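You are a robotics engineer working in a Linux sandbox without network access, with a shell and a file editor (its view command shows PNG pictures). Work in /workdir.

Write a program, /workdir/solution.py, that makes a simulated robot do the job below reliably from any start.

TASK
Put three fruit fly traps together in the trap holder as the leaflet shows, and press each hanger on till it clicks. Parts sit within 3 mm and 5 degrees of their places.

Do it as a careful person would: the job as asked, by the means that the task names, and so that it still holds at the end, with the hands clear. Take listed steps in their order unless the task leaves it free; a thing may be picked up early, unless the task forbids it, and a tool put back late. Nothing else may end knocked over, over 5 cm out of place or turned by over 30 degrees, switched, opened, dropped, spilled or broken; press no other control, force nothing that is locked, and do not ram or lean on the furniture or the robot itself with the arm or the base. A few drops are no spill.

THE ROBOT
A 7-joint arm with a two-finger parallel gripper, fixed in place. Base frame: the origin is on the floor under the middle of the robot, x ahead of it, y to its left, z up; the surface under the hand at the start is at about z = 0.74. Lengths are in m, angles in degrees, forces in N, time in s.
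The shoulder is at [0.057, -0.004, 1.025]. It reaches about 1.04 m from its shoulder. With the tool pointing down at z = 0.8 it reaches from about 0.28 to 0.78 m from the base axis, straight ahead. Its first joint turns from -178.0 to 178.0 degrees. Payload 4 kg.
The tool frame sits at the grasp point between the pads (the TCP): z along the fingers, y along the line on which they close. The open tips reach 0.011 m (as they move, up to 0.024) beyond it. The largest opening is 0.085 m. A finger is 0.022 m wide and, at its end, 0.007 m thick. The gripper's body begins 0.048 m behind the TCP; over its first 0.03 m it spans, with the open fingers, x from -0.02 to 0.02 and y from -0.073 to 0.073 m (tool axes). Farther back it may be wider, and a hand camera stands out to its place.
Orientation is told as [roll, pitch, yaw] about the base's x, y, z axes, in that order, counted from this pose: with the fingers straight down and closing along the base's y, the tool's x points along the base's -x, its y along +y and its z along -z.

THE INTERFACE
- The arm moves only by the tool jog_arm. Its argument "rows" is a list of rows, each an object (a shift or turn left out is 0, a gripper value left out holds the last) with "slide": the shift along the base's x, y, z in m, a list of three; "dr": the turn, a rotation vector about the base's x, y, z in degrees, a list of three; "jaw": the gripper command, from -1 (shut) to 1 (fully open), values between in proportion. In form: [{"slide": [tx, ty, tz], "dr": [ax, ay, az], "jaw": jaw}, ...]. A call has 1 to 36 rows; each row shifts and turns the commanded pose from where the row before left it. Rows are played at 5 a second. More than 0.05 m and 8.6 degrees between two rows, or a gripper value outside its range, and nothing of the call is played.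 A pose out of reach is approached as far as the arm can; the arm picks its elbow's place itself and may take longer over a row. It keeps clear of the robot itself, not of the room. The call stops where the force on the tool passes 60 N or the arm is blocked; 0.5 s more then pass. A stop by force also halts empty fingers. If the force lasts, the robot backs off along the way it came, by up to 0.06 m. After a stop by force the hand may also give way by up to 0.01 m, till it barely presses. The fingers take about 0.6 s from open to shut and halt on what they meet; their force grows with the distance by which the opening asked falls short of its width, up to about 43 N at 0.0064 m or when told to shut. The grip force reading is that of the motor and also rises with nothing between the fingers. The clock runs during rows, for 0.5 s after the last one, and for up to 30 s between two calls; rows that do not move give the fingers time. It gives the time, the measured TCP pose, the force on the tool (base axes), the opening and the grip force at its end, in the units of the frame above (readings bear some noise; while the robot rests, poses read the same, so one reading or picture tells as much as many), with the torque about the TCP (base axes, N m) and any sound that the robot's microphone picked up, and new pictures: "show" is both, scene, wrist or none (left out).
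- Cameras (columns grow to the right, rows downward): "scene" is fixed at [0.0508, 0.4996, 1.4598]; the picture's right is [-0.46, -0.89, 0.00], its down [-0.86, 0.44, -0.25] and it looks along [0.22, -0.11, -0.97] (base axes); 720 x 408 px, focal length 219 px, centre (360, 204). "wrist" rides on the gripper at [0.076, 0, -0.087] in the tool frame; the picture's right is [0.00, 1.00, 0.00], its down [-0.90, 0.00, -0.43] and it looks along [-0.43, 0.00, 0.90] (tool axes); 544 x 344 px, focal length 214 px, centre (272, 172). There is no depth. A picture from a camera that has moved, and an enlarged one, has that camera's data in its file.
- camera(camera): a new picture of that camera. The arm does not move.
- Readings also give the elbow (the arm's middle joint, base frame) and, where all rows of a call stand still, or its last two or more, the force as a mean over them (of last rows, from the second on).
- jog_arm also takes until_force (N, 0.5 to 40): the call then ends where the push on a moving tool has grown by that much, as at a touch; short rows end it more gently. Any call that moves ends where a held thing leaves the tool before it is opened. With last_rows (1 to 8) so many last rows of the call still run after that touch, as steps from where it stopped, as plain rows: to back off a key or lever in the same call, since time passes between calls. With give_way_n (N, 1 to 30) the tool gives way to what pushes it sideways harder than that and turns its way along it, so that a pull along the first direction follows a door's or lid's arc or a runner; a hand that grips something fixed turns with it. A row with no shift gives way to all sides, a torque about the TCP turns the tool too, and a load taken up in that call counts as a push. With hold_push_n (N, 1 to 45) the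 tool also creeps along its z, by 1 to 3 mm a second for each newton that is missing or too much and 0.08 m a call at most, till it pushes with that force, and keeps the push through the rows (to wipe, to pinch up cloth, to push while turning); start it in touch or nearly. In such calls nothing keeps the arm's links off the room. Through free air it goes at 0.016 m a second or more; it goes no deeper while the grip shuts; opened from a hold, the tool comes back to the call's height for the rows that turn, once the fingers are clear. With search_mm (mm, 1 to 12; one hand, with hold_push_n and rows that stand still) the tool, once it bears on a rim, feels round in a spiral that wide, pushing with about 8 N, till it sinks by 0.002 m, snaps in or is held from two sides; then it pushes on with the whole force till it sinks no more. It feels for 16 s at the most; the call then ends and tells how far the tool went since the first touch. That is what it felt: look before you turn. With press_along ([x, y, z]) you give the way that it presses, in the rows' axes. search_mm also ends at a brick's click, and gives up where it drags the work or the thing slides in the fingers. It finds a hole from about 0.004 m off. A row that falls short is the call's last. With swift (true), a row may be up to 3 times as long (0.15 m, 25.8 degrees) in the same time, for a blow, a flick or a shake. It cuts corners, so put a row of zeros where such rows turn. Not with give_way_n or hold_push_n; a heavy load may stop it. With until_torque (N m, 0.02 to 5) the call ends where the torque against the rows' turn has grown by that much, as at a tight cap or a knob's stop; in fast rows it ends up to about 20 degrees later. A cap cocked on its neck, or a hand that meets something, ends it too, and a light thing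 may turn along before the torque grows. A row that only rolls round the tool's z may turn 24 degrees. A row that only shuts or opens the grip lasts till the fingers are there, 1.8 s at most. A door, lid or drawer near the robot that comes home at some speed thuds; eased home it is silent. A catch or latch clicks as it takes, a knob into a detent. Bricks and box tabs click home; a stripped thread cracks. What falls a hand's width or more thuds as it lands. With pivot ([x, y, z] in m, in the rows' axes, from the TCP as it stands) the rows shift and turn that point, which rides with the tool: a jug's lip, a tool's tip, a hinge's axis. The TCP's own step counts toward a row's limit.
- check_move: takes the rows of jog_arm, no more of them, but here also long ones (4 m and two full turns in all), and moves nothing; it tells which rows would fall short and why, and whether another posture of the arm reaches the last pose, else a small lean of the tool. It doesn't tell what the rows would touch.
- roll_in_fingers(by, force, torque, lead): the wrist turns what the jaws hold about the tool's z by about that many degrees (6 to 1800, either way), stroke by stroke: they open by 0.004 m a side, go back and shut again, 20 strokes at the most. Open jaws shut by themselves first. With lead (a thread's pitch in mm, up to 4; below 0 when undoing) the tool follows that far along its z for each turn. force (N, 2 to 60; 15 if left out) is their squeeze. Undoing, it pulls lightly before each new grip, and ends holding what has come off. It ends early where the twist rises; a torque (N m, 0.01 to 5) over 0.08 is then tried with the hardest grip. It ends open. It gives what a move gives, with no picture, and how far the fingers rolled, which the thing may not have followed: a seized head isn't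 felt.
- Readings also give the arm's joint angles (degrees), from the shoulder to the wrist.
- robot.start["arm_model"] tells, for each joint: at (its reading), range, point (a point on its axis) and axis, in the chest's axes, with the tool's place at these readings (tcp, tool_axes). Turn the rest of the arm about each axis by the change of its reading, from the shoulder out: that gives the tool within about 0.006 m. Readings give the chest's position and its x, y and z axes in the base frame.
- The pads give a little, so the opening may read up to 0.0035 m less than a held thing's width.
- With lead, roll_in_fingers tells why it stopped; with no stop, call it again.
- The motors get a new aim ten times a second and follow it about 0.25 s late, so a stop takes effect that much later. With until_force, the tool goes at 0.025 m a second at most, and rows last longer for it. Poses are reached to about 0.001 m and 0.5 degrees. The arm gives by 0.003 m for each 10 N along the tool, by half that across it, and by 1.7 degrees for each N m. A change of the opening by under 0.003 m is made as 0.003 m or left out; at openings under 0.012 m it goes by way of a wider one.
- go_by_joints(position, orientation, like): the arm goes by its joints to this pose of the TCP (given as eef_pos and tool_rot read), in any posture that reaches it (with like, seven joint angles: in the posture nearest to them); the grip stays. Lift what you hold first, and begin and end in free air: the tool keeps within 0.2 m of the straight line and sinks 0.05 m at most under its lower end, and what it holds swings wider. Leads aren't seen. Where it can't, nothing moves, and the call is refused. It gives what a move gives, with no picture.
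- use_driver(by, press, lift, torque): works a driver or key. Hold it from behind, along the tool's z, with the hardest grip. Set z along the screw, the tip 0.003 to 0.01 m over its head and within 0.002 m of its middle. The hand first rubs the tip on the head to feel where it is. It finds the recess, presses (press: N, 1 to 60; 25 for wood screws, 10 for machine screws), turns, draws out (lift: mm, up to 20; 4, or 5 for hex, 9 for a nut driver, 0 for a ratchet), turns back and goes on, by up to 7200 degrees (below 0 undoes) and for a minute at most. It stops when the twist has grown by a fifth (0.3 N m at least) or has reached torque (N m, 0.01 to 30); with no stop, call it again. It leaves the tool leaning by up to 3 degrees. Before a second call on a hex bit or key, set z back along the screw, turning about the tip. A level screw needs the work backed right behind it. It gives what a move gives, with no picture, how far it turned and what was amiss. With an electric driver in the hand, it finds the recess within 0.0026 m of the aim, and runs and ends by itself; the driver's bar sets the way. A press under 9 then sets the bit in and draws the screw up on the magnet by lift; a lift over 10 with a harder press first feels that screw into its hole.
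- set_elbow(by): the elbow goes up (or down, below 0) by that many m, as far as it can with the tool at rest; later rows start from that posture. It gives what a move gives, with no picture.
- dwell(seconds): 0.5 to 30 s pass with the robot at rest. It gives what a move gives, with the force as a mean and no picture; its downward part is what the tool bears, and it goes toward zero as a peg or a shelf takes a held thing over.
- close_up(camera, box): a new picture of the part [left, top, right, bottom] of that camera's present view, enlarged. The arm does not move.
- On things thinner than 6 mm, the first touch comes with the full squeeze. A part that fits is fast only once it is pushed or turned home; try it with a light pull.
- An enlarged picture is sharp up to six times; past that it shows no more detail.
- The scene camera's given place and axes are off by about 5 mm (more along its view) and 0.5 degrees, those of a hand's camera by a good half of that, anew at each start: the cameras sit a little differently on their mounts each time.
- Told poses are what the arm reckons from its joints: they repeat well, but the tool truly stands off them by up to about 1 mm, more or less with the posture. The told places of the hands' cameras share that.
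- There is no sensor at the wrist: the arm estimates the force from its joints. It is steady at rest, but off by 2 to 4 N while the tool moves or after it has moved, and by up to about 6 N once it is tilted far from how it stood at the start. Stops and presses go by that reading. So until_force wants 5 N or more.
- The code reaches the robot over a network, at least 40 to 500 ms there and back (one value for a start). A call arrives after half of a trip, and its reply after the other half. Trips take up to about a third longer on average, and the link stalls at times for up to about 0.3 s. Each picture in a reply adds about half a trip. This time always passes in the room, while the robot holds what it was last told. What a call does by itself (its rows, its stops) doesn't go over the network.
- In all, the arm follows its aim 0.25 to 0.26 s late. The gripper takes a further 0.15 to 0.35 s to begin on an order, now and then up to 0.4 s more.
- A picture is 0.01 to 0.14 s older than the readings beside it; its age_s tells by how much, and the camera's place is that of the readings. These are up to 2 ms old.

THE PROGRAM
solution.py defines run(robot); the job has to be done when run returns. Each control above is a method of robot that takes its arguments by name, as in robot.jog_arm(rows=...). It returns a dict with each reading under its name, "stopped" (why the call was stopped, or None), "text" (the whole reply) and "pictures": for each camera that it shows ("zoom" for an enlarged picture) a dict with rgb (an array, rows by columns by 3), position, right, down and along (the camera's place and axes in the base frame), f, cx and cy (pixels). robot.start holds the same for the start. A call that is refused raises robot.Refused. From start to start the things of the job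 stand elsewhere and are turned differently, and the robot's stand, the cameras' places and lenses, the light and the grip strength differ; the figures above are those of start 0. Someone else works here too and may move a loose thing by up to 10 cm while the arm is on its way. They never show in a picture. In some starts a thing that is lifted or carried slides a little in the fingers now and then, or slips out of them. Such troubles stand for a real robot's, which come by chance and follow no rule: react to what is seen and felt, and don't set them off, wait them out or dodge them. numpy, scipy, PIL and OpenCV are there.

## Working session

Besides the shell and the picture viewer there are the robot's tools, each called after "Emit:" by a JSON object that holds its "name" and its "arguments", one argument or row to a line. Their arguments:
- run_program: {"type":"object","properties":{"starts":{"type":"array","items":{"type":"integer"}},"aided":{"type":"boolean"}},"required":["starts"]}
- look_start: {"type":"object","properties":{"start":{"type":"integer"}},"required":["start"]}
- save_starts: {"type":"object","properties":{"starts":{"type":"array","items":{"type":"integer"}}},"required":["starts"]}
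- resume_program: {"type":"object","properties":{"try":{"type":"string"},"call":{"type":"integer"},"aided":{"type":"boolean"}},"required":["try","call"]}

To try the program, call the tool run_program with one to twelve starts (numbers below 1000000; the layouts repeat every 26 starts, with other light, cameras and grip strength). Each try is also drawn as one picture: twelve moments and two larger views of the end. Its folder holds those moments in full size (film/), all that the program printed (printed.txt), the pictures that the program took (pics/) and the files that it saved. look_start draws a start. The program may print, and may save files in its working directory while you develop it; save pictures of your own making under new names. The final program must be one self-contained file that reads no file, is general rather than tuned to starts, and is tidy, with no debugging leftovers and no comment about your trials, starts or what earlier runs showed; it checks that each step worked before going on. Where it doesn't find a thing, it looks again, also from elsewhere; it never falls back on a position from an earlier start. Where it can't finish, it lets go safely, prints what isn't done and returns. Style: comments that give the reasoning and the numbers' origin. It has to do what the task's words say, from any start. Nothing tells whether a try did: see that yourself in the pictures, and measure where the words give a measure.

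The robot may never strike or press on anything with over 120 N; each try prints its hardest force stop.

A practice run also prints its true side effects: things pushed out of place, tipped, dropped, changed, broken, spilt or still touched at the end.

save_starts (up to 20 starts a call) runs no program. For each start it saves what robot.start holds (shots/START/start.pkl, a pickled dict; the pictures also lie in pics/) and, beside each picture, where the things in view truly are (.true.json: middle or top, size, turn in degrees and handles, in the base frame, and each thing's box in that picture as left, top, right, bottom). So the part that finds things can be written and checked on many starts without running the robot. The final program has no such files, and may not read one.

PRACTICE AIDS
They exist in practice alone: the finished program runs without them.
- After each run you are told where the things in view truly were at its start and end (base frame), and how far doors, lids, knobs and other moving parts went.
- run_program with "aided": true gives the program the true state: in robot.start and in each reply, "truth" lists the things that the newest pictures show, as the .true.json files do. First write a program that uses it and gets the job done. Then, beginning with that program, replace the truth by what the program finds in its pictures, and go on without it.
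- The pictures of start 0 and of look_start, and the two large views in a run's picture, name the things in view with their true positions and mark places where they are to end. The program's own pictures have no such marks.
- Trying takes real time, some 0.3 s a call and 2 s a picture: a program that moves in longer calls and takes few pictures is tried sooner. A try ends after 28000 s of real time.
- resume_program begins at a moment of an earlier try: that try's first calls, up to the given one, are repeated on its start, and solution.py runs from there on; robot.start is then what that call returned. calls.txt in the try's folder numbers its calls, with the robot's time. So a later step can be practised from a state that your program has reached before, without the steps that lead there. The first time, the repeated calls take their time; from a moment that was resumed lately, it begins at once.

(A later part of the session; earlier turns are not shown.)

```bash
cd /workdir && ls && wc -l src/*.py && cat build.sh devbuild.sh && cat dev/hook.py
```

```text
build.sh
dev
devbuild.sh
lib0.py
log.txt
m1.png
m2.png
mont.py
o000.jpg
old
pics
runs
shots
solution.py
src
start0
t
   160 src/a_geom.py
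   185 src/b_shapes.py
   169 src/c_view.py
   293 src/d_find.py
   132 src/e_arm.py
   392 src/f_plan.py
   245 src/g_eyes.py
   423 src/h_job.py
  1999 total
#!/bin/bash
# usage: build.sh [tail file]   concatenates the sources into solution.py
cd /workdir; cat src/[a-y]_*.py ${1:-} > solution.py; python3 -c "import ast;ast.parse(open('solution.py').read())"
#!/bin/bash
# usage: devbuild.sh p_drop p_hard p_skew
cd /workdir; sed "s/DEV_SETTINGS/${1:-0}, ${2:-0}, ${3:-0}/" dev/hook.py > /tmp/hook.py; ./build.sh /tmp/hook.py


# ======== development hooks (never in the final file)
import pickle, time, traceback, sys, io, zlib
from PIL import Image
np.set_printoptions(precision=1, suppress=True, linewidth=200)
LOG = open('log.txt', 'w'); DBG = {'n': 0, 'job': None, 'views': [], 'k': 0, 'inject': None}
P_DROP, P_HARD, P_SKEW = DEV_SETTINGS
def log(*a):
    j = DBG['job']; print(f"[{j.arm.reply['time_s']:.0f}]" if j else '', *a, file=LOG, flush=True)
_print = print
def print(*a, **k):
    if 'file' not in k: log('PRINT', *a)
    else: _print(*a, **k)
def truth_err(shape, frame):
    T = [t for t in DBG.get('truth', []) if shape.name.replace('stem', 'bowl') in t['name']]
    if not T: return ''
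    mid = frame.out([0, 0, shape.height / 2]); t = min(T, key=lambda t: np.linalg.norm(mid - t['centre']))
    return f"err{(mid - t['centre']) * 1e3} tilt {frame.tilt:.1f}/{t['tilt']}" + (f" yaw {bearing(frame.axes[:, 0]):.1f}/{t['yaw']}" if shape is HANGER else '')
def draw(view, fits):
    im = view.rgb.copy()
    for s, f in fits:
        p, _ = view.edges_of(s, f, 2.5 * MM)
        for x, y in np.round(view.project(f.out(p))).astype(int): im[y:y + 1, x:x + 1] = (255, 0, 255)
    Image.fromarray(im).save(f"o{view.n:03d}.jpg", quality=92)
_View = View.__init__
def vinit(self, picture, opening=None, mount=None):
    _View(self, picture, opening, mount); DBG['n'] += 1; self.n = DBG['n']; self.fits = []
    DBG['views'].append(({k: picture[k] for k in ('rgb', 'position', 'right', 'down', 'along', 'f', 'cx', 'cy')}, opening, mount, DBG.get('truth'), self.n))
View.__init__ = vinit
_refine = refine
def refine(views, shape, frame, *a, **k):
    f, found = _refine(views, shape, frame, *a, **k)
    who = sys._getframe(1).f_code.co_name; view = views[0]
    if who in ('admit', 'fit', 'confirm'):
        log(f'  v{view.n} {who} {shape.name} found {found:.2f} moved{(f.origin - frame.origin) * 1e3}', truth_err(shape, f)); draw(view, [(shape, f)])
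    elif who == '<genexpr>' and sys._getframe(2).f_code.co_name == 'gauge': DBG['gauge'] = DBG.get('gauge', [])[-1:] + [(view, found)]
    return f, found
_gauge = Job.gauge
def gauge(self):
    f0 = self.held.frame; DBG['gauge'] = []
    try: _gauge(self)
    finally:
        if DBG.get('gauge') and self.holding():
            view = DBG['gauge'][0][0]; f = self.held.frame; s = self.held.shape
            log(f"  v{view.n} gauge {s.name} found {[round(g[1], 2) for g in DBG['gauge']]} moved{(f.origin - f0.origin) * 1e3} {np.degrees(np.arccos(min(1, f.axis @ f0.axis))):.1f}deg o{self.arm.opening * 1e3:.1f} g{self.arm.reply['grip_force']}", truth_err(s, view.tool @ f)); draw(view, [(s, view.tool @ f)])
Job.gauge = gauge
_identify = Eyes.identify
def identify(self, view, shape, *a, **k):
    t, q = _identify(self, view, shape, *a, **k); f = t.frame
    if view.f > 230 or q > .3 and DBG.get('verbose'): log(f'  v{view.n} identify {shape.name} q{q:.2f} at{self.scene.holder.into(t.middle)[:2] * 100}', truth_err(shape, f))
    if view.f > 230: draw(view, [(shape, f)])
    return t, q
Eyes.identify = identify
_confirm = Eyes.confirm
def confirm(self, t):
    f0 = t.frame; ok = _confirm(self, t)
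    log(f'  confirm {t.shape.name} {ok} moved{(t.frame.origin - f0.origin) * 1e3}', truth_err(t.shape, t.frame)); return ok
Eyes.confirm = confirm
_measure_eye = Eyes.measure_eye
def measure_eye(self, frame):
    f = _measure_eye(self, frame); view = View(*DBG['views'][-1][:3]); DBG['views'].pop(); DBG['n'] -= 1; view.n -= 1
    log(f'  v{view.n} EYE before {bearing(frame.axes[:, 0]):.1f}', truth_err(HANGER, f)); draw(view, [(EYE, f)]); return f
Eyes.measure_eye = measure_eye
_locate = locate
def locate(views, colours, shape, place):
    t0 = time.process_time(); fits = _locate(views, colours, shape, place); f, q = best_of(fits); sc = DBG['job'].scene
    log(f'  v{views[0].n}-{views[-1].n} LOCATE {shape.name} place{place * 1e3} q{q:.2f} at{sc.holder.into(f.out(shape.middle)) * 100} ok{sc.possible(Thing(shape, f))}', truth_err(shape, f), f'cpu{time.process_time() - t0:.0f}')
    for v in views: draw(v, [(shape, f)])
    pickle.dump((shape.name, place, [v.n for v in views], dump_scene(sc)), open(f'L{views[0].n:03d}.pkl', 'wb'))
    return fits
def dump_scene(sc):
    F = lambda f: f and (f.origin, f.axes)
    return dict(holder=F(sc.holder), leaflet=F(sc.leaflet), outline=sc.outline, loose=[(t.shape.name, F(t.frame)) for t in sc.loose], traps=[[(t.shape.name, F(t.frame)) for t in tr] for tr in sc.traps])
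_survey = Eyes.survey
def survey(self):
    log(f"#{DBG['k']} survey"); _survey(self)
    log(f"#{DBG['k']} surveyed; missing", [s.name for s in self.scene.missing()]); pickle.dump(dump_scene(self.scene), open(f"S{DBG['k']:03d}.pkl", 'wb'))
Eyes.survey = survey
class Spy:
    def __init__(self, robot): self.r = robot; self.start = robot.start; self.Refused = robot.Refused
    def __getattr__(self, name):
        def call(**kw):
            inj, j = DBG['inject'], DBG['job']
            if name == 'jog_arm' and inj and j.held and 'until_force' not in kw:
                who = [f.name for f in traceback.extract_stack()]; n = len(kw['rows'])
                if inj[0] == 'hard' and 'fit' in who and 'travel' not in who: inj = ('rows', int(inj[1] * (n - 3)))
                if inj[0] == 'rows':
                    if inj[1] < n:
                        rows = [dict(r) for r in kw['rows'][:inj[1] + 4]]; rows[inj[1]]['jaw'] = min(1, 2 * (j.plan.hold.width + .012) / .085 - 1)
                        self.r.jog_arm(rows=rows); out = self.r.jog_arm(rows=[{'jaw': j.arm.jaw}] * 4); DBG['k'] += 2
                        out['stopped'] = 'the held thing left the tool (injected)'; DBG['inject'] = None
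                        log(f"  #{DBG['k']} INJECTED DROP at{j.scene.holder.into(out['eef_pos']) * 100}"); return out
                    DBG['inject'] = ('rows', inj[1] - n)
            out = getattr(self.r, name)(**kw); DBG['k'] += 1
            if out.get('pictures') and 'truth' in out: DBG['truth'] = out['truth']
            if name == 'jog_arm' and (out['stopped'] or 'reach' in out['text'] or 'heard' in out):
                log(f"  #{DBG['k']} n{len(kw['rows'])} stop={str(out['stopped'])[:60]} at{j.scene.holder.into(out['eef_pos']) * 100 if j.scene else ''} F{np.array(out['force'])} o{out['opening'] * 1e3:.1f}", out.get('heard', ''))
                if out['stopped'] or 'reach' in out['text']: print(DBG['k'], out['text'][:2500], file=open('texts.txt', 'a'))
            return out
        return call
def traced(cls, name, show):
    f = getattr(cls, name)
    def g(self, *a, **k):
        log(f"#{DBG.get('k')} {name}", show(self, *a))
        return f(self, *a, **k)
    setattr(cls, name, g)
def pl(j, t, P):
    h = P.hold; r = DBG['rng']; DBG['inject'] = None
    if r.random() < P_DROP and P.source is not P.target: DBG['inject'] = ('hard', r.random()) if r.random() < P_HARD and P.target.frame.origin[2] > TABLE + .011 and P.target.frame.tilt < 1 else ('rows', int(r.integers(5, 35)))
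    return f"{h.shape.name} at{j.scene.holder.into(t.middle) * 100} tilt{t.frame.tilt:.0f} c{P.cost:.2f} b{h.band} p{h.pitch} tw{h.twist:.0f} pl{h.play * 1e3:.0f} h{h.height * 1e3:.1f} i{h.inset * 1e3:.0f} take(sw{j.arm.swing(P.take):.0f} l{P.take.lean:.0f} r{P.take.roll:.0f}) leave(sw{j.arm.swing(P.leave):.0f} l{P.leave.lean:.0f}) to{j.scene.holder.into(P.target.frame.origin) * 100} tilt{P.target.frame.tilt:.0f}"
traced(Job, 'grip', pl)
traced(Job, 'press_from_above', lambda j, r: r)
traced(Job, 'straighten', lambda j, r: (r, j.fault(r)))
traced(Job, 'free_hand', lambda j: f'holding {j.holding()} o{j.arm.opening * 1e3:.1f}')
_route = Scene.route
def route(self, goal, opening, held=None):
    t0 = time.process_time(); way = _route(self, goal, opening, held)
    if held or way is None: log('  route', way and f'z{way[0].tcp[2]:.2f} r{self.arm.radius(self.arm.aim.tcp):.2f}>{self.arm.radius(way[0].tcp):.2f}>{self.arm.radius(way[1].tcp):.2f}>{self.arm.radius(goal.tcp):.2f} z{goal.tcp[2]:.2f}', f'cpu{time.process_time() - t0:.1f}')
    return way
Scene.route = route
_placing = Job.placing
def placing(self, target, align=False):
    if P_SKEW and sys._getframe(1).f_code.co_name == 'fit' and DBG['rng'].random() < P_SKEW:
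        d = level(DBG['rng'].uniform(0, 360)) * (2.8 if self.held.shape is BOWL else 4) * MM * (self.held.shape is not HANGER)
        target = target.turned(turn('z', 15), target.origin).shifted(d); log('  SKEWED', d * 1e3)
    return _placing(self, target, align)
Job.placing = placing
_press = Job.press
def press(self):
    if P_SKEW and self.held and DBG['rng'].random() < .5: return log('  PRESS SKIPPED')
    z0 = self.arm.pose.tcp[2]; _press(self); log(f'  pressed: clicked {self.arm.catch} sank {(z0 - self.arm.pose.tcp[2]) * 1e3:.1f} F{self.arm.push:.1f}')
Job.press = press
_run, _init = run, Job.__init__
def init(self, robot): _init(self, robot); DBG['job'] = self
Job.__init__ = init
def run(robot):
    t0, c0 = time.time(), time.process_time()
    DBG['rng'] = np.random.default_rng(zlib.crc32(robot.start['pictures']['wrist']['rgb'].tobytes()))
    try: _run(Spy(robot))
    except Exception: log(traceback.format_exc()); _print(traceback.format_exc()[-400:])
    log('end', f'real {time.time() - t0:.0f} cpu {time.process_time() - c0:.0f}')
    j = DBG['job']
    pickle.dump({'views': DBG['views'], 'tint': j.eyes.tint, 'scene': j.scene and dump_scene(j.scene)}, open('V.pkl', 'wb'))
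```

```bash
cd /workdir && cat src/a_geom.py src/b_shapes.py src/e_arm.py
```

```text
"""Put three fruit fly traps together in the trap holder.

The leaflet's order is: the three bowls into the rings, then onto each bowl's
stem a lure cage (open side up), a lure plug, a dome and last a hanger, whose
eye lies along the holder and which is pressed on till it clicks.

Everything is found with the wrist camera, by fitting the outlines of the
parts to the edges in its pictures.  Lengths are in m and angles in degrees
unless a name or comment says otherwise.
"""
import collections
import contextlib
import functools
import itertools
import math
import re
from dataclasses import dataclass, replace

import cv2
import numpy as np
from scipy.optimize import least_squares
from scipy.spatial import ConvexHull, cKDTree
from scipy.spatial.transform import Rotation

MM = 1e-3
UP = np.array([0.0, 0.0, 1.0])
FLAT = np.eye(3)[:2]            # the two level directions
TABLE = 0.74                    # height of the table top, from the task


class Failure(Exception):
    """A step that could not be done."""


class Mishap(Exception):
    """Something went otherwise than planned; after a fresh look the step can be tried anew."""


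# ---------------------------------------------------------------- geometry

def unit(v):
    return v / np.maximum(np.linalg.norm(v, axis=-1, keepdims=True), 1e-12)


@functools.lru_cache(maxsize=512)
def turn(axis, angle):
    """Rotation matrix about 'x', 'y' or 'z'."""
    i, j = {'x': (1, 2), 'y': (2, 0), 'z': (0, 1)}[axis]
    matrix, cos, sin = np.eye(3), math.cos(math.radians(angle)), math.sin(math.radians(angle))
    matrix[i, i], matrix[i, j], matrix[j, i], matrix[j, j] = cos, -sin, sin, cos
    return matrix


def rotvec(vector):
    """Rotation matrix of a rotation vector in radians."""
    return Rotation.from_rotvec(vector).as_matrix()


def wrap(angle, period=360.0):
    return (angle + period / 2) % period - period / 2


def arccos(value):
    return math.degrees(math.acos(max(-1.0, min(1.0, value))))


def bearing(v):
    return math.degrees(math.atan2(v[1], v[0]))


def level(angle):
    """Level unit vector with this bearing."""
    return turn('z', angle)[:, 0]


def apart(a, b):
    """Distance of two points seen from above."""
    return math.hypot(a[0] - b[0], a[1] - b[1])


def at_height(point, z):
    return np.array([point[0], point[1], z])


def lattice(directions, reach, step):
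    """Shifts of up to reach along each of the directions."""
    ticks = np.arange(-int(reach / step), int(reach / step) + 1) * step
    return np.array(list(itertools.product(ticks, repeat=len(directions)))) @ np.array(directions)


@dataclass(frozen=True)
class Frame:
    """A rigid placement: an origin, and axes as the columns of a matrix."""
    origin: np.ndarray
    axes: np.ndarray

    def out(self, points):
        return np.asarray(points) @ self.axes.T + self.origin

    def into(self, points):
        return (np.asarray(points) - self.origin) @ self.axes

    def __matmul__(self, other):
        return Frame(self.out(other.origin), self.axes @ other.axes)

    def inverse(self):
        return Frame(-self.origin @ self.axes, self.axes.T)

    def shifted(self, by):
        return Frame(self.origin + by, self.axes)

    def turned(self, rotation, pivot):
        return Frame(pivot + rotation @ (self.origin - pivot), rotation @ self.axes)

    def spun(self, angle):
        """Turned about its own z."""
        return Frame(self.origin, self.axes @ turn('z', angle))

    @property
    def axis(self):
        return self.axes[:, 2]

    @property
    def tilt(self):
        return arccos(self.axes[2, 2])


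ORIGIN = Frame(np.zeros(3), np.eye(3))


@dataclass(frozen=True)
class Pose:
    """A pose of the hand.

    heading: bearing of the camera's side of the hand (the tool's x);
    lean:    the fingers point toward the heading by this much;
    roll:    the fingers point to the left of the heading by this much.
    """
    tcp: np.ndarray
    heading: float
    lean: float = 0.0
    roll: float = 0.0

    def frame(self):
        axes = turn('z', self.heading) @ turn('x', self.roll) @ turn('y', -self.lean)
        return Frame(self.tcp, axes * [1, -1, -1])

    @staticmethod
    def of(frame):
        x, y, z = frame.axes.T.tolist()
        return Pose(frame.origin, bearing(y) + 90, bearing([-z[2], x[2]]), arccos(y[2]) - 90)

    def shifted(self, by):
        return Pose(self.tcp + by, self.heading, self.lean, self.roll)

    def backed(self, by):
        """The pose drawn back along the fingers."""
        return self.shifted(-by * self.frame.axis)


# ---------------------------------------------------------------- the parts

class Shape:
    """A turned part.  Its own frame has the origin in the middle of its foot, z up.

    profile: (radius, height) corners in mm, round the section, outside first;
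    hidden:  corners that show no edge worth fitting;
    bulk:    (radius, from, to) cylinders in mm that enclose it, for clearances;
    bands:   (width, from, to) in mm of the straight stretches by which it can be gripped, the best first;
    tilts:   the tilts of its axis at which it can rest on a table;
    clear:   its far edges show through it.
    """
    GRID = 5000                 # cells a metre of the section's bitmap

    def __init__(self, name, profile, bulk, bands=(), tilts=(), hidden=(), clear=False):
        self.name, self.hidden, self.clear = name, hidden, clear
        self.profile, self.bulk, self.bands = (np.array(table, float) * MM for table in (profile, bulk, bands))
        self.radius, self.height = self.bulk[:, 0].max(), self.bulk[:, 2].max()
        radii, lows, highs = self.bulk.T
        self.middle = np.average((lows + highs) / 2, weights=radii ** 2 * (highs - lows)) * UP
        # For each way to rest, the tilt and the height of the foot's middle above the table.
        self.rests = [(tilt, (self.profile @ level(tilt - 90)[:2]).max()) for tilt in tilts]
        size = (self.profile.max(axis=0) * self.GRID).astype(int) + 4
        section = np.zeros(size[::-1], np.uint8)
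        corners = np.round((self.profile * self.GRID + [0, 1]) * 16).astype(np.int32)
        cv2.fillPoly(section, [corners], 1, shift=4)
        self.section = cv2.erode(section, np.ones((3, 3), np.uint8)) > 0

    def surface(self):
        """Points on it, so close together that no finger fits between them."""
        rings = [point for a, b in zip(self.profile, self.profile[1:])
                 for point in np.linspace(a, b, int(np.linalg.norm(b - a) / (11 * MM)) + 1, endpoint=False)]
        return np.concatenate([self.circle(r, z, 8 * MM)[0] for r, z in rings + [self.profile[-1]] if r > 0])

    @staticmethod
    def circle(radius, height, spacing):
        a = np.linspace(0, 2 * np.pi, max(12, int(2 * np.pi * radius / spacing)), endpoint=False)
        cos, sin = np.cos(a), np.sin(a)
        return np.c_[radius * cos, radius * sin, height + 0 * a], np.c_[-sin, cos, 0 * a]

    def contours(self, eye, spacing):
        """(points, tangents) of the corner circles and of the walls' outlines."""
        lines = [self.circle(r, z, spacing) for i, (r, z) in enumerate(self.profile)
                 if r > 0 and i not in self.hidden]
        for (r0, z0), (r1, z1) in zip(self.profile, self.profile[1:]):
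            if r0 == 0 or z1 - z0 < 3 * MM:
                continue
            grazing = (r0 + (eye[2] - z0) * (r1 - r0) / (z1 - z0)) / max(np.hypot(*eye[:2]), 1e-6)
            if abs(grazing) >= 1:
                continue
            count = int((z1 - z0) / spacing) + 1
            for side in (-1, 1):
                outward = level(bearing(eye) + side * np.degrees(np.arccos(grazing)))
                run = outward * (r1 - r0) + UP * (z1 - z0)
                points = outward * r0 + UP * z0 + (np.arange(count)[:, None] + 0.5) / count * run
                lines.append((points, np.tile(unit(run), (count, 1))))
        return lines

    def edges(self, eye, spacing=1.5 * MM):
        """Points and tangents of the edges that can be seen from eye (own frame)."""
        points, tangents = (np.concatenate(column) for column in zip(*self.contours(eye, spacing)))
        if self.clear:
            return points, tangents
        steps = np.r_[np.arange(0.8, 10, 0.7), np.arange(10, 2.2 * self.radius / MM, 1.5)] * MM
        rays = points[:, None] + steps[None, :, None] * unit(eye - points)[:, None]
        rows = np.clip(np.round(rays[..., 2] * self.GRID + 1).astype(int), 0, self.section.shape[0] - 1)
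        columns = np.minimum(np.round(np.hypot(rays[..., 0], rays[..., 1]) * self.GRID).astype(int),
                             self.section.shape[1] - 1)
        seen = ~self.section[rows, columns].any(axis=1)
        return points[seen], tangents[seen]

    def convex_pieces(self):
        """Point sets whose convex hulls together make up the part's silhouette."""
        top = int(np.argmax(self.profile[:, 1]))
        rings = [self.circle(r, z, 5 * MM)[0] for r, z in self.profile[:top + 1]]
        return [np.r_[a, b] for a, b in zip(rings, rings[1:])]

    def distance(self, points):
        """Distance of points (own frame) from the enclosing cylinders."""
        across, along = np.hypot(points[..., 0], points[..., 1]), points[..., 2]
        return np.min([np.hypot(np.maximum(across - r, 0), np.maximum(np.maximum(low - along, along - high), 0))
                       for r, low, high in self.bulk], axis=0)


class HangerShape(Shape):
    """The hanger's cap with its eye, a wire ring in the part's xz plane."""
    EYE_HEIGHT, EYE_RADIUS, WIRE = 26 * MM, 7 * MM, 2.2 * MM

    def __init__(self, *arguments, middle, **options):
        super().__init__(*arguments, **options)
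        self.middle = middle * MM * UP      # given in mm, since the eye fills little of its bulk

    def surface(self):
        """With the eye turned any way."""
        eye = [self.circle(r * MM, z * MM, 8 * MM)[0] for r, z in ((9, 26), (6, 33), (2, 35))]
        return np.concatenate([super().surface] + eye)

    def wire(self, spacing):
        ring, along = self.circle(self.EYE_RADIUS, 0, spacing)
        return ring[:, [0, 2, 1]] + self.EYE_HEIGHT * UP, along[:, [0, 2, 1]]

    def contours(self, eye, spacing):
        middle, along = self.wire(spacing)
        across = unit(np.cross(along, eye - middle))
        points = np.r_[middle + self.WIRE * across, middle - self.WIRE * across]
        # Seen nearly edge on, one half of the ring hides the other's outline.
        sight = unit(eye - points)
        gaps = np.linalg.norm(np.cross(self.wire(0.5 * MM)[0][None] - points[:, None], sight[:, None]), axis=2)
        free = gaps.min(axis=1) > 0.9 * self.WIRE
        return super().contours(eye, spacing) + [(points[free], np.r_[along, along][free])]

    def convex_pieces(self):
        middle, _ = self.wire(3 * MM)
        ball = unit(np.array([v for v in itertools.product((-1, 0, 1), repeat=3) if any(v)])) * self.WIRE
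        return super().convex_pieces() + [np.r_[a + ball, b + ball] for a, b in zip(middle, np.roll(middle, 1, 0))]


# Profiles measured in enlarged wrist pictures, to about 0.3 mm.
BOWL = Shape('bowl', [(0, 0), (29.3, 0), (30, 11), (39, 36), (45.5, 36), (45.5, 48), (43.7, 48), (41.7, 46),
                      (41.7, 39), (36.5, 39), (27, 4), (15, 4), (9, 46), (5, 46), (5, 127), (3.5, 129), (0, 129)],
             bulk=[(33, 0, 20), (45.5, 20, 48), (5, 48, 129)], bands=[(10, 95, 127)], tilts=(0, 66.5),
             hidden=(2, 3, 6))
CAGE = Shape('cage', [(5.7, 0), (21, 0), (21, 23), (19, 23), (17.7, 21.7), (17.7, 4), (5.7, 4)],
             bulk=[(21, 0, 23)], bands=[(42, 0, 23)], tilts=(0, 90, 180))
PLUG = Shape('plug', [(6.1, 0), (15, 0), (16.5, 1.5), (16.5, 30.5), (15, 32), (7.8, 32), (6.1, 30.5)],
             bulk=[(16.5, 0, 32)], bands=[(33, 1, 31)], tilts=(0, 90))
DOME = Shape('dome', [(41, 0), (41, 42.5), (33, 54), (12.5, 61.5), (12.5, 79), (5.8, 79)],
             bulk=[(41, 0, 46), (35, 46, 54), (25, 54, 61), (12.5, 61, 79)], bands=[(25, 62, 79), (82, 8, 34)],
             tilts=(0, 90, 127), hidden=(2,), clear=True)
HANGER = HangerShape('hanger', [(5.5, 0), (11.5, 0), (11.5, 16), (9.2, 18), (0, 18), (0, 12), (5.5, 12)],
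                     bulk=[(11.5, 0, 18), (9, 18, 35)], bands=[(23, 0, 16)], tilts=(0, 90, 113), middle=10.5)
# The eye alone, in the hanger's frame; the cap's top only serves to hide its foot.
EYE = HangerShape('eye', [(0, 15.5), (11.5, 15.5), (9.2, 18), (0, 18)], bulk=[(9, 18, 35)], hidden=(1, 2), middle=26)
# A ring of the holder, with heights above the table; only its flat top is fitted.
RING = Shape('ring', [(39, 21), (39, 23), (33.9, 23)], bulk=[(39, 0, 23)], hidden=(0,), clear=True)
# The top 30 mm of a bowl's stem, in the bowl's frame.
STEM = Shape('stem', [(5, 99), (5, 127), (3.5, 129), (0, 129), (0, 99)], bulk=[(5, 99, 129)], hidden=(0,))
RING_PITCH = 0.125
BOARD = np.array([0.175, 0.048, 0.012])     # half length, half width, thickness
# The leaflet is an A3 sheet on a stand, leaning back.
LEAFLET_HALF_WIDTH, LEAFLET_HEIGHT, LEAFLET_LEAN = 0.21, 0.265, 25.0

ORDER = (BOWL, CAGE, PLUG, DOME, HANGER)    # the leaflet's steps 2 to 6
# Height of each part's foot above the bowl's foot in the finished trap: the cage
# sits on the cone, the plug on the cage's floor, the dome on the bowl's ledge
# and the hanger on the dome's neck.
SEAT = {BOWL: 0.0, CAGE: 46 * MM, PLUG: 50 * MM, DOME: 39 * MM, HANGER: 118 * MM}
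# The stem's top meets the palm, or the cage's rim the tips, unless these two are gripped by their
# top 8 mm only.  So they are gripped deeper and left to slide down the stem by this much at most.
SLIDE = {CAGE: 5 * MM, PLUG: 5 * MM}
# A hanger is stood up from this high, so that the corners of the slanting pads can cover most of its short cap.
STAND_GAP = {HANGER: 4 * MM}


# ---------------------------------------------------------------- the hand

FULL_OPENING = 0.085
BOXES_IN_VIEW = 11              # the fingers' boxes and the palm come before the camera


def tip_reach(opening):
    """How far the tips stand beyond the TCP: they swing on 57 mm links (11 mm open, 24 mm shut)."""
    return np.sqrt(0.0572 ** 2 - (opening / 2 - 0.0055) ** 2) - 0.0326


@functools.lru_cache(maxsize=64)
def hand_boxes(opening):
    """The hand as (low, high) boxes in the tool frame, from its data and a side view."""
    tip, pad = tip_reach(opening), opening / 2
    finger = [((-0.011, pad, tip - 0.008), (0.011, pad + 0.008, tip)),
              ((-0.011, pad, tip - 0.038), (0.011, pad + 0.014, tip - 0.008)),
              ((-0.016, pad, tip - 0.046), (0.016, pad + 0.018, tip - 0.038)),
              ((-0.020, max(pad - 0.005, 0.004), tip - 0.070), (0.020, pad + 0.036, tip - 0.046)),
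              ((-0.020, 0.0, -0.105), (0.020, 0.071, tip - 0.070))]
    mirrored = [((a[0], -b[1], a[2]), (b[0], -a[1], b[2])) for a, b in finger]
    body = [((-0.020, -0.030, -0.105), (0.020, 0.030, -0.048)),     # palm
            ((-0.038, -0.038, -0.20), (0.038, 0.038, -0.105)),      # the gripper's motor
            ((-0.050, -0.050, -0.36), (0.050, 0.050, -0.20)),       # wrist
            ((0.062, -0.014, -0.120), (0.097, 0.014, -0.086)),      # camera
            ((-0.055, -0.018, -0.124), (-0.03, 0.018, -0.086)),     # block opposite the camera
            ((0.03, -0.048, -0.172), (0.078, 0.048, -0.138))]       # sensor bar behind the camera
    return np.array(finger + mirrored + body)

# ---------------------------------------------------------------- the arm

class Arm:
    """Moves the hand and keeps track of the commanded pose.

    The arm sticks within about 1 mm of its aim and rows add up on the aim, not
    on the measured pose.  So the aim is what is tracked here; it is taken anew
    from the readings only after a call that ended early or fell short.
    """
    ROW_STEP, ROW_TURN = 0.045, 8.0     # just under the interface's limits for a row
    MOST_SWING = 160                    # joint 7 ends at 175 from "camera away from the base"

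    def __init__(self, robot):
        self.robot = robot
        self.jaw = 1.0
        self.catch = None       # true after a catch was heard to take, false after one was heard to let go
        self._read(robot.start)
        self.aim = self.pose
        model = robot.start['arm_model']
        points = np.array(model['point'] + [model['tcp']])
        chest = Frame(np.array(robot.start['chest position']), np.array(robot.start['chest axes']).T)
        self.shoulder = chest.out(points[1])
        self.upper, self.fore, self.wrist = (np.linalg.norm(points[b] - points[a])
                                             for a, b in ((1, 3), (3, 5), (5, 7)))

    def _read(self, reply):
        self.reply = reply
        axes = Rotation.from_euler('xyz', reply['tool_rot'], degrees=True).as_matrix() * [-1, 1, -1]
        self.pose = Pose.of(Frame(np.array(reply['eef_pos']), axes))
        self.opening = reply['opening']
        self.push = reply['force'][2]
        for sound in re.findall('snap|click|pop', str(reply.get('heard'))):
            self.catch = sound != 'pop'

    # Paths run in cylinder coordinates round the shoulder, so that they neither
    # cut through the robot's column nor wind joint 7 past its end.

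    def azimuth(self, point):
        return bearing(point - self.shoulder)

    def radius(self, point):
        return apart(point, self.shoulder)

    def swing(self, pose):
        """The hand's heading counted from straight outward: about joint 7's angle."""
        return wrap(pose.heading - self.azimuth(pose.tcp))

    def polar(self, radius, azimuth, z, swing, lean=0.0, roll=0.0):
        return Pose(at_height(self.shoulder + radius * level(azimuth), z), azimuth + swing, lean, roll)

    def path(self, start, goal, step=ROW_STEP, ease=False):
        """The poses after each row from start to goal."""
        a, b = (np.array([self.radius(p.tcp), self.azimuth(p.tcp), p.tcp[2], self.swing(p), p.lean, p.roll])
                for p in (start, goal))
        change = b - a
        change[1] = wrap(change[1])
        length = np.linalg.norm([change[0], np.radians(change[1]) * max(a[0], b[0]), change[2]])
        angle = np.hypot(abs(change[1] + change[3]) + abs(change[5]), change[4]) + abs(change[5])
        count = max(1, int(np.ceil(max(length / step, angle / self.ROW_TURN) - 1e-6)))
        steps = np.ones(count)
        if ease and count > 1:
            steps = np.r_[0.4, steps[1:], 0.4, 0.2]
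        return [self.polar(*(a + change * t)) for t in np.cumsum(steps) / steps.sum()]

    @staticmethod
    def rows(start, poses):
        """Rows through the poses, and the pose they end at: they are rounded so that no remainders add up."""
        rows, frame = [], start.frame
        for pose in poses:
            slide = np.round(pose.tcp - frame.origin, 4)
            dr = np.round(Rotation.from_matrix(pose.frame.axes @ frame.axes.T).as_rotvec(degrees=True), 1)
            frame = Frame(frame.origin + slide, rotvec(np.radians(dr)) @ frame.axes)
            rows.append({'slide': slide.tolist(), 'dr': dr.tolist()})
        return rows, Pose.of(frame)

    def strain(self, pose):
        """How near a pose is to the arm's limits, elbow up: 0 is easy, over 1 is out of reach."""
        finger = pose.frame.axis
        x, y, z = (pose.tcp - self.wrist * finger - self.shoulder).tolist()     # from the shoulder to the wrist
        out, span = max(math.hypot(x, y), MM), math.hypot(x, y, z)
        dip = arccos((span ** 2 + self.fore ** 2 - self.upper ** 2) / (2 * span * self.fore))
        slope = math.atan2(z, out) - math.radians(dip)                          # of the forearm
        bend = arccos(math.cos(slope) * (finger[0] * x + finger[1] * y) / out + math.sin(slope) * finger[2])
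        # Each limit with the distance from it at which it begins to count: the arm stretched out,
        # the elbow folded, the wrist over the shoulder, joint 6 and joint 7 at their ends.
        return max(0.0, 1 - (self.upper + self.fore - 0.004 - span) / 0.04, 1 - (span - 0.24) / 0.05,
                   1 - (out - 0.15) / 0.01, 1 - (113 - bend) / 12, 1 - (self.MOST_SWING - abs(self.swing(pose))) / 40)

    def play(self, poses, **options):
        """Plays rows through these poses; returns why it ended early, or None."""
        for first in range(0, len(poses), 36):
            rows, end = self.rows(self.aim, poses[first:first + 36])
            rows[0]['jaw'] = self.jaw
            try:
                self._read(self.robot.jog_arm(rows=rows, **options))
            except self.robot.Refused as refusal:
                return str(refusal)
            reason = self.reply['stopped']
            if not reason and 'out of reach' in self.reply['text']:
                reason = 'out of reach'
            self.aim = self.pose if reason else end
            if reason:
                return reason
        return None

    def move(self, *waypoints, step=ROW_STEP):
        """Goes through free air and comes to rest."""
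        poses = []
        for start, goal in zip((self.aim,) + waypoints, waypoints):
            poses += self.path(start, goal, step, ease=True)
        reason = self.play(poses + poses[-1:])
        if reason:
            raise Mishap(f'a free move ended early: {reason}')

    def feel(self, goal, force, step=0.004):
        """Goes slowly to the goal; returns why it ended early (a touch), or None."""
        return self.play(self.path(self.aim, goal, step), until_force=force)

    def set_jaws(self, opening):
        """The command is in proportion to the opening; 5 rows cover its delay and travel."""
        jaw = float(np.clip(2 * opening / FULL_OPENING - 1, -1, 1))
        if jaw != self.jaw:
            self.jaw = jaw
            self.play([self.aim] * 5)

    def raise_elbow(self):
        """Turning the hand drags the elbow sideways, which uses up the wrist's range."""
        if abs(self.reply['joint angles'][2]) > 25:
            with contextlib.suppress(self.robot.Refused):
                self._read(self.robot.set_elbow(by=0.3))
```

```bash
cd /workdir && cat src/f_plan.py
```

```text
# ---------------------------------------------------------------- room to move

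PLAYS = 14 * MM, 7 * MM         # the jaws open this much wider than a part: as a rule, and in a tight place
ALL_ROUND = tuple(range(0, 360, 15))
BACK = 0.06                     # the hand waits this far behind a grip: its tips are then 3 cm from the part
MARGIN = 0.015                  # room kept on the way, for parts that were placed from afar


@dataclass(eq=False)
class Thing:
    shape: Shape
    frame: Frame

    @property
    def middle(self):
        return self.frame.out(self.shape.middle)

    @property
    def points(self):
        return self.frame.out(self.shape.surface)

    @property
    def upright(self):
        return self.frame.tilt < 10

    @property
    def resting(self):
        """Whether it lies on the bare table, rather than on or against something."""
        return any(abs(tilt - self.frame.tilt) < 4 and abs(TABLE + height - self.frame.origin[2]) < 3 * MM
                   for tilt, height in self.shape.rests)

    @property
    def level(self):
        """Its frame with y level, whatever its turn about its own axis."""
        return Frame(self.frame.origin, turn('z', bearing(self.frame.axis)) @ turn('y', self.frame.tilt))


@dataclass(frozen=True)
class Hold:
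    """How the hand holds a part.

    The part's axis crosses the pads at the angle pitch (0: the fingers point along it
    from its top).  The axis's point at height above the foot lies inset behind the
    tips and offset from the pads' middle line.  With a twist of 90 about the fingers,
    the jaws close on the part's two ends instead; with another twist they catch it
    askew by its rims, which will do to get it out of a tight place.
    """
    shape: Shape
    band: int
    pitch: float
    height: float
    inset: float = 0.0
    offset: float = 0.0
    twist: float = 0.0
    play: float = PLAYS[0]

    @property
    def askew(self):
        return self.twist % 90 != 0

    def axes(self):
        return turn('y', -self.pitch) @ turn('z', self.twist) * [1, -1, -1]

    def width(self):
        if not self.askew:
            return self.shape.height if self.twist else self.shape.bands[self.band, 0]
        across, closing, _ = ((self.shape.surface - self.height * UP) @ self.axes).T
        return 2 * np.abs(closing[np.abs(across + self.offset) < 13 * MM]).max()

    @property
    def opening(self):
        return min(self.width + self.play, FULL_OPENING)

    def spanned_by(self, opening):
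        """Whether shut jaws are on the part.  The pads give by up to 3.5 mm, and a part askew may turn square."""
        least = min(self.shape.height, self.shape.bands[0, 0]) if self.askew else self.width
        return least - 4 * MM < opening < self.width + 2 * MM

    def on_part(self):
        return Frame(self.height * UP - self.axes @ [self.offset, 0, tip_reach(self.width) - self.inset], self.axes)

    def hand(self, frame, spin):
        """The hand's frame on a part that has this frame, turned about the part's axis by spin."""
        return frame.spun(spin) @ self.on_part

    def clears(self, frame, points):
        """Whether the hand, shut or opened, stays 2 mm from points that lie round the part's axis."""
        hand = self.hand(frame, 0)
        return all(hand_room(points, hand, opening) > 1.9 * MM for opening in (self.width, self.opening))

    @property
    def contact(self):
        """The length over which each pad (22 mm wide) lies on the part."""
        if self.twist:
            return self.inset
        along = np.arange(*self.shape.bands[self.band, 1:], 0.5 * MM) - self.height
        across = self.offset + along * math.sin(math.radians(self.pitch))
        depth = self.inset + along * math.cos(math.radians(self.pitch))
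        return 0.5 * MM * np.sum((np.abs(across) < 10.5 * MM) & (depth > 0) & (depth < 30 * MM))

    def cost(self):
        """A long, deep contact and ample play are safest; a hand square to the part needs the least room."""
        short = 1 - min(self.contact, 22 * MM) / (22 * MM)
        shallow = (0.9 - self.inset / (10 * MM)) ** 2 if 60 < abs(self.pitch) < 120 else 0.0
        makeshift = self.band + self.askew * (0.5 + abs(wrap(self.twist, 90)) / 60)
        return short + shallow + makeshift + abs(wrap(self.pitch, 90)) / 40 + 0.4 * (self.play < PLAYS[0])


def square_holds(shape, band):
    """The holds across a band of a part that are firm and keep the hand off the rest of it."""
    width, low, high = shape.bands[band]
    heights = np.arange(max(low, high - 23 * MM) + 0.5 * MM, high - 2 * MM, (1 + 3 * band) * MM)
    hold = functools.partial(Hold, shape, band)
    every = [hold(0, height) for height in heights]
    for sign in (1, -1):
        # A hand that leans on an upright part has it near the pads' lower corner.
        every += [hold(sign * pitch, height, 0, -sign * 6 * MM) for pitch in (10, 20, 30) for height in heights]
        every += [hold(sign * pitch, height, 1.5 * MM) for pitch in (40, 50, 130, 140) for height in heights]
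        every += [hold(sign * pitch, height, inset * MM)
                  for pitch, inset in ((90, 9), (90, 5), (90, 2), (70, 4), (110, 4)) for height in heights[::2]]
    every += [replace(hold, play=PLAYS[1]) for hold in every if width + PLAYS[1] < FULL_OPENING]
    beyond = np.hypot(*shape.surface[:, :2].T) - width / 2
    rest = shape.surface[(beyond > MM) | (beyond < -8 * MM)]
    return [hold for hold in every if hold.contact > 6.7 * MM and hold.clears(ORIGIN, rest)]


def twisted_holds(shape):
    """The holds on a short part that lies on its side: by its ends, or askew."""
    ways = [(90, shape.height / 2), (68, shape.height / 2), (22, shape.middle[2]), (45, shape.middle[2])]
    return [Hold(shape, 0, 90, height, inset * MM, offset * MM, flip + sign * twist, play)
            for twist, height in ways for sign in (1, -1) for flip in ((0,) if twist == 90 else (0, 180))
            for inset, offset in ((9, 0), (5, 0), (4, 6), (4, -6)) for play in PLAYS]


@functools.lru_cache(maxsize=None)
def holds(shape):
    """All holds on a part, best first."""
    every = twisted_holds(shape) if shape.height + PLAYS[0] < FULL_OPENING else []
    for band in range(len(shape.bands)):
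        every += square_holds(shape, band)
    return sorted(every, key=lambda hold: hold.cost)


@dataclass(frozen=True, eq=False)
class Site:
    """A part's frame at which the hand is to take or leave it.

    spins: the turns of the hand about the part's axis that will do;
    trap:  the parts round the same axis, whose place is so well known that the hand may come close.
    """
    frame: Frame
    spins: tuple = ALL_ROUND
    trap: tuple = ()


@dataclass(frozen=True)
class Plan:
    cost: float
    hold: Hold
    source: Site
    take: Pose
    target: Site
    leave: Pose


def hand_room(cloud, hand, opening):
    """The least distance of the hand from the points, up to 3 cm; behind the palm 5 mm count for nothing."""
    local = hand.into(cloud)
    local = local[(np.abs(local - [0.02, 0, -0.16]) < [0.11, 0.11, 0.23]).all(axis=1), None]
    if not len(local):
        return 0.03
    boxes = hand_boxes(opening)
    gaps = np.linalg.norm(np.maximum(np.maximum(boxes[:, 0] - local, local - boxes[:, 1]), 0), axis=2).min(axis=0)
    gaps[BOXES_IN_VIEW:] -= 5 * MM
    return min(0.03, gaps.min())


def hand_height(hand, opening):
    """How far the hand stays above the table; behind the palm 8 mm count for nothing."""
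    lowest = (hand_boxes(opening) * hand.axes[2]).min(axis=1).sum(axis=1) + hand.origin[2] - TABLE
    lowest[BOXES_IN_VIEW:] -= 8 * MM
    return lowest.min()


class Scene:
    """What stands where, and how the hand can get at it."""

    def __init__(self, arm, holder, leaflet, outline):
        self.arm, self.holder, self.leaflet, self.outline = arm, holder, leaflet, outline
        self.loose = []
        self.traps = [[] for _ in range(3)]         # the parts put in so far, ring by ring
        self.shunned = []                           # poses at which the hand met something or fell short
        u, v = np.meshgrid(np.linspace(-BOARD[0], BOARD[0], 45), np.linspace(-BOARD[1], BOARD[1], 13))
        fixed = [holder.out(np.c_[u.flat, v.flat, 0 * u.ravel() + BOARD[2]])]
        fixed += [ring.out(RING.surface) for ring in ring_frames(holder)]
        if leaflet is not None:
            # The sheet is placed to about 1 cm, so it is taken as that much nearer and larger.
            u, z = np.meshgrid(np.linspace(-1, 1, 31) * (LEAFLET_HALF_WIDTH + 0.01),
                               np.linspace(0, LEAFLET_HEIGHT + 0.01, 20))
            fixed.append(leaflet.out(np.c_[u.flat, z.ravel() * np.tan(np.radians(LEAFLET_LEAN)) - 0.01, z.flat]))
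        self.fixed = np.concatenate(fixed)

    def things(self):
        return self.loose + sum(self.traps, [])

    def missing(self):
        """The kinds of which fewer than three are accounted for."""
        return [shape for shape in ORDER if sum(thing.shape is shape for thing in self.things()) < 3]

    def due(self, ring):
        """The kind of part that a trap needs next; None once it has all."""
        return (ORDER + (None,))[len(self.traps[ring])]

    def seat(self, shape, ring):
        """The frame that a part is to have in a trap; a hanger's eye then lies along the holder."""
        trap = self.traps[ring]
        foot = trap[0].frame.origin if trap else ring_frames(self.holder)[ring].origin
        return Frame(at_height(foot, TABLE + BOARD[2] + SEAT[shape]), self.holder.axes)

    def side(self, point):
        """1 for a point behind the holder, -1 for one in front of it or beyond its ends."""
        along, back, _ = self.holder.into(point)
        return 1 if back > BOARD[1] and abs(along) < BOARD[0] + 0.08 else -1

    def blocks(self, thing, ring):
        """Whether a loose part reaches over a trap's place."""
        offsets = ring_frames(self.holder)[ring].into(thing.points)
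        return np.hypot(offsets[:, 0], offsets[:, 1]).min() < BOWL.radius

    def cloud(self, without=(), built=()):
        """Points on everything; built: shapes that are taken as already in all three traps."""
        things = [thing for thing in self.things() if thing not in without]
        things += [Thing(shape, self.seat(shape, ring)) for shape in built for ring in range(3)]
        return np.concatenate([self.fixed] + [thing.points for thing in things])

    def future(self, thing, gone=()):
        """Points on everything else as it will stand during this part's own step, less the parts that are gone."""
        step = ORDER.index(thing.shape)
        used = [other for other in self.loose if other.shape in ORDER[:step]]
        return self.cloud([thing, *used, *gone], ORDER[:step + 1])

    def on_table(self, points):
        """Where a loose part's middle can be."""
        allowed = inside(self.outline, points) > 0.015
        if self.leaflet is not None:
            local = self.leaflet.into(points)
            allowed &= (np.abs(local[..., 0]) > LEAFLET_HALF_WIDTH + 0.02) | (local[..., 1] < -0.003)
        return allowed

    def vacant(self, points, shape):
        """Where the middle of a further part of this shape can be."""
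        local = np.abs(self.holder.into(points))
        allowed = self.on_table(points) & ((local[..., 0] > BOARD[0]) | (local[..., 1] > BOARD[1]))
        for thing in self.loose:
            gaps = np.linalg.norm((points - thing.middle)[..., :2], axis=-1)
            allowed &= gaps > 0.8 * (thing.shape.radius + shape.radius)
        return allowed

    def possible(self, thing):
        """Whether a part can be there: over the table, and with nothing else in the core of its body."""
        core = 0.7 * min(thing.shape.radius, thing.shape.middle[2])
        others = np.concatenate([other.points for other in self.loose] + [self.fixed])
        return (self.on_table(thing.middle) and thing.points[:, 2].min() > TABLE - 4 * MM
                and np.linalg.norm(others - thing.middle, axis=1).min() > core
                and all(np.linalg.norm(other.middle - thing.middle) > 2 * core
                        for other in self.things() if other.shape is thing.shape))

    def free_spots(self, thing, count=6):
        """Places on the table within easy reach, with room round them also once the traps stand."""
        grid = plan_grid(self.holder, TABLE, 0.02)
        room = cKDTree(self.cloud([thing], ORDER)[:, :2]).query(grid[..., :2])[0]
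        radius = np.linalg.norm((grid - self.arm.shoulder)[..., :2], axis=2)
        merit = np.minimum(room, 0.11) - 0.04 * np.linalg.norm(grid - thing.middle, axis=2) + 0.05
        merit *= (self.on_table(grid) & (inside(self.outline, grid) > 0.04 + thing.shape.radius)
                  & (radius > 0.36) & (radius < 0.64) & (room > thing.shape.radius + 0.025))
        return peaks(merit, grid, 0.07, 0, count)

    def approaches(self, hold, site):
        """(cost, spin) for each spin that the arm can reach, cheapest first."""
        arm, options = self.arm, []
        for spin in site.spins:
            hand = hold.hand(site.frame, spin)
            slant, pose = 180 - hand.tilt, Pose.of(hand)
            if slant > 75 or arm.strain(pose) > 0.9:
                continue
            strain = max(map(arm.strain, (pose, pose.shifted(BACK * UP), pose.backed(BACK))))
            swing = arm.swing(pose)
            effort = abs(swing - arm.swing(arm.aim)) / 1200 + (swing / 350) ** 2 + abs(pose.roll) / 60
            effort += max(0.0, slant - 52) / 12     # a hand that lies flat sweeps over much of the table
            effort += 2 * sum(apart(pose.tcp, other.tcp) < 0.02 and abs(wrap(pose.heading - other.heading)) < 25
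                              for other in self.shunned)
            if strain < 0.9:
                options.append((1.5 * strain ** 2 + effort, spin))
        return sorted(options)

    def access(self, hold, site, options, cloud, limit):
        """(cost, pose) of the best of the options with room for the hand; no pose if none costs under limit."""
        best = limit, None
        if site.trap and not hold.clears(site.frame, np.concatenate([thing.points for thing in site.trap])):
            return best
        for cost, spin in options:
            if cost >= best[0]:
                break
            hand = hold.hand(site.frame, spin)
            if hand_height(hand, hold.width) < 1.9 * MM or hand_height(hand, hold.opening) < MM:
                continue
            room = hand_room(cloud, hand, hold.opening)
            if room > 2.5 * MM:     # also on the way in, and on the way up
                room = min(room, *(hand_room(cloud, hand.shifted(by), hold.opening)
                                   for by in (-0.03 * hand.axis, 0.03 * UP)))
                cost += 1.5 * max(0.0, 1 - room / 0.018) ** 2
                if room > 2.5 * MM and cost < best[0]:
                    best = cost, Pose.of(hand)
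        return best

    def ease(self, thing, cloud):
        """The cost of the best way to pick a part up at all."""
        site = Site(thing.level)
        plan = self.plan(thing.shape, site, [site], cloud)
        return 0.5 * (plan.cost + plan.hold.cost) if plan else np.inf

    def plan(self, shape, source, targets, cloud, limit=np.inf):
        """The cheapest way to bring a part from a source to one of the targets; None if none costs under limit."""
        best, known, sites = None, {}, [source] + targets
        near = {site: cloud[np.linalg.norm(cloud - site.frame.origin, axis=1) < 0.42] for site in sites}
        for hold in holds(shape):
            if hold.cost >= limit:
                break
            kind = hold.band, hold.pitch, hold.twist        # the reach hardly depends on the rest of the hold
            if kind not in known:
                known[kind] = {site: self.approaches(hold, site) for site in near}
            options = known[kind]
            least = min((options[site][0][0] for site in targets if options[site]), default=np.inf)
            if least == np.inf:
                continue
            first, take = self.access(hold, source, options[source], near[source], limit - hold.cost - least)
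            for site in targets if take else ():
                second, leave = self.access(hold, site, options[site], near[site], limit - hold.cost - first)
                if leave:
                    limit = hold.cost + first + second
                    best = Plan(limit, hold, source, take, site, leave)
        return best

    def route(self, goal, opening, held=None):
        """Waypoints to the goal: to a height, across and to the goal's height, as low as leaves room.

        held is a Thing in the hand's axes.  It is kept over the table and carried low, where a fall
        does least harm.  The arm may also draw in, since far out it can't rise much, or step aside.
        """
        arm, cloud, start = self.arm, self.cloud(), self.arm.aim

        def room(pose):
            hand = pose.frame
            gaps = [hand_room(cloud, hand, opening), hand_height(hand, opening)]
            if held:
                part = Thing(held.shape, hand @ held.frame)
                gaps += [held.shape.distance(part.frame.into(cloud)).min(), part.points[:, 2].min() - TABLE]
            return min(gaps)

        def from_edge(pose):
            return min(0.05, inside(self.outline, pose.tcp)) if held else 0.05

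        def raised(pose, z, limit, aside):
            return arm.polar(min(arm.radius(pose.tcp), limit), arm.azimuth(pose.tcp) + aside, z, arm.swing(pose),
                             pose.lean, pose.roll)

        def margin(pose, leg):
            """Close to either end there need be no more room than at that end."""
            away = [0.0 if leg == own else 0.2 * np.linalg.norm(pose.tcp - end.tcp)
                    for own, end in ((0, start), (2, goal))]
            return min(MARGIN, *(at_ends + away))

        at_ends = np.array([room(start), room(goal)]) - 2 * MM
        most = max(1.0, arm.strain(start), arm.strain(goal)) + 0.01
        edge = min(from_edge(start), from_edge(goal)) - 0.01
        low, high = sorted((start.tcp[2], goal.tcp[2]))
        heights = np.arange(low if held else high, max(1.16, high + 0.01), 0.02)
        heights = heights if held else np.r_[heights, np.arange(high - 0.03, low, -0.03)]
        asides = [(0, 0), (5, 0), (-5, 0), (0, 5), (0, -5), (12, 0), (-12, 0)]
        for (first, last), z, limit in itertools.product(asides, heights, (1.0, 0.76, 0.7, 0.62, 0.54, 0.47, 0.4)):
            way = [raised(start, z, limit, first), raised(goal, z, limit, last), goal]
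            poses = [(pose, leg) for leg, ends in enumerate(zip([start] + way, way)) for pose in arm.path(*ends, 0.02)]
            if all(arm.strain(pose) < most and from_edge(pose) > edge for pose, _ in poses) and \
                    all(room(pose) > margin(pose, leg) for pose, leg in poses):
                return way
        return None
```

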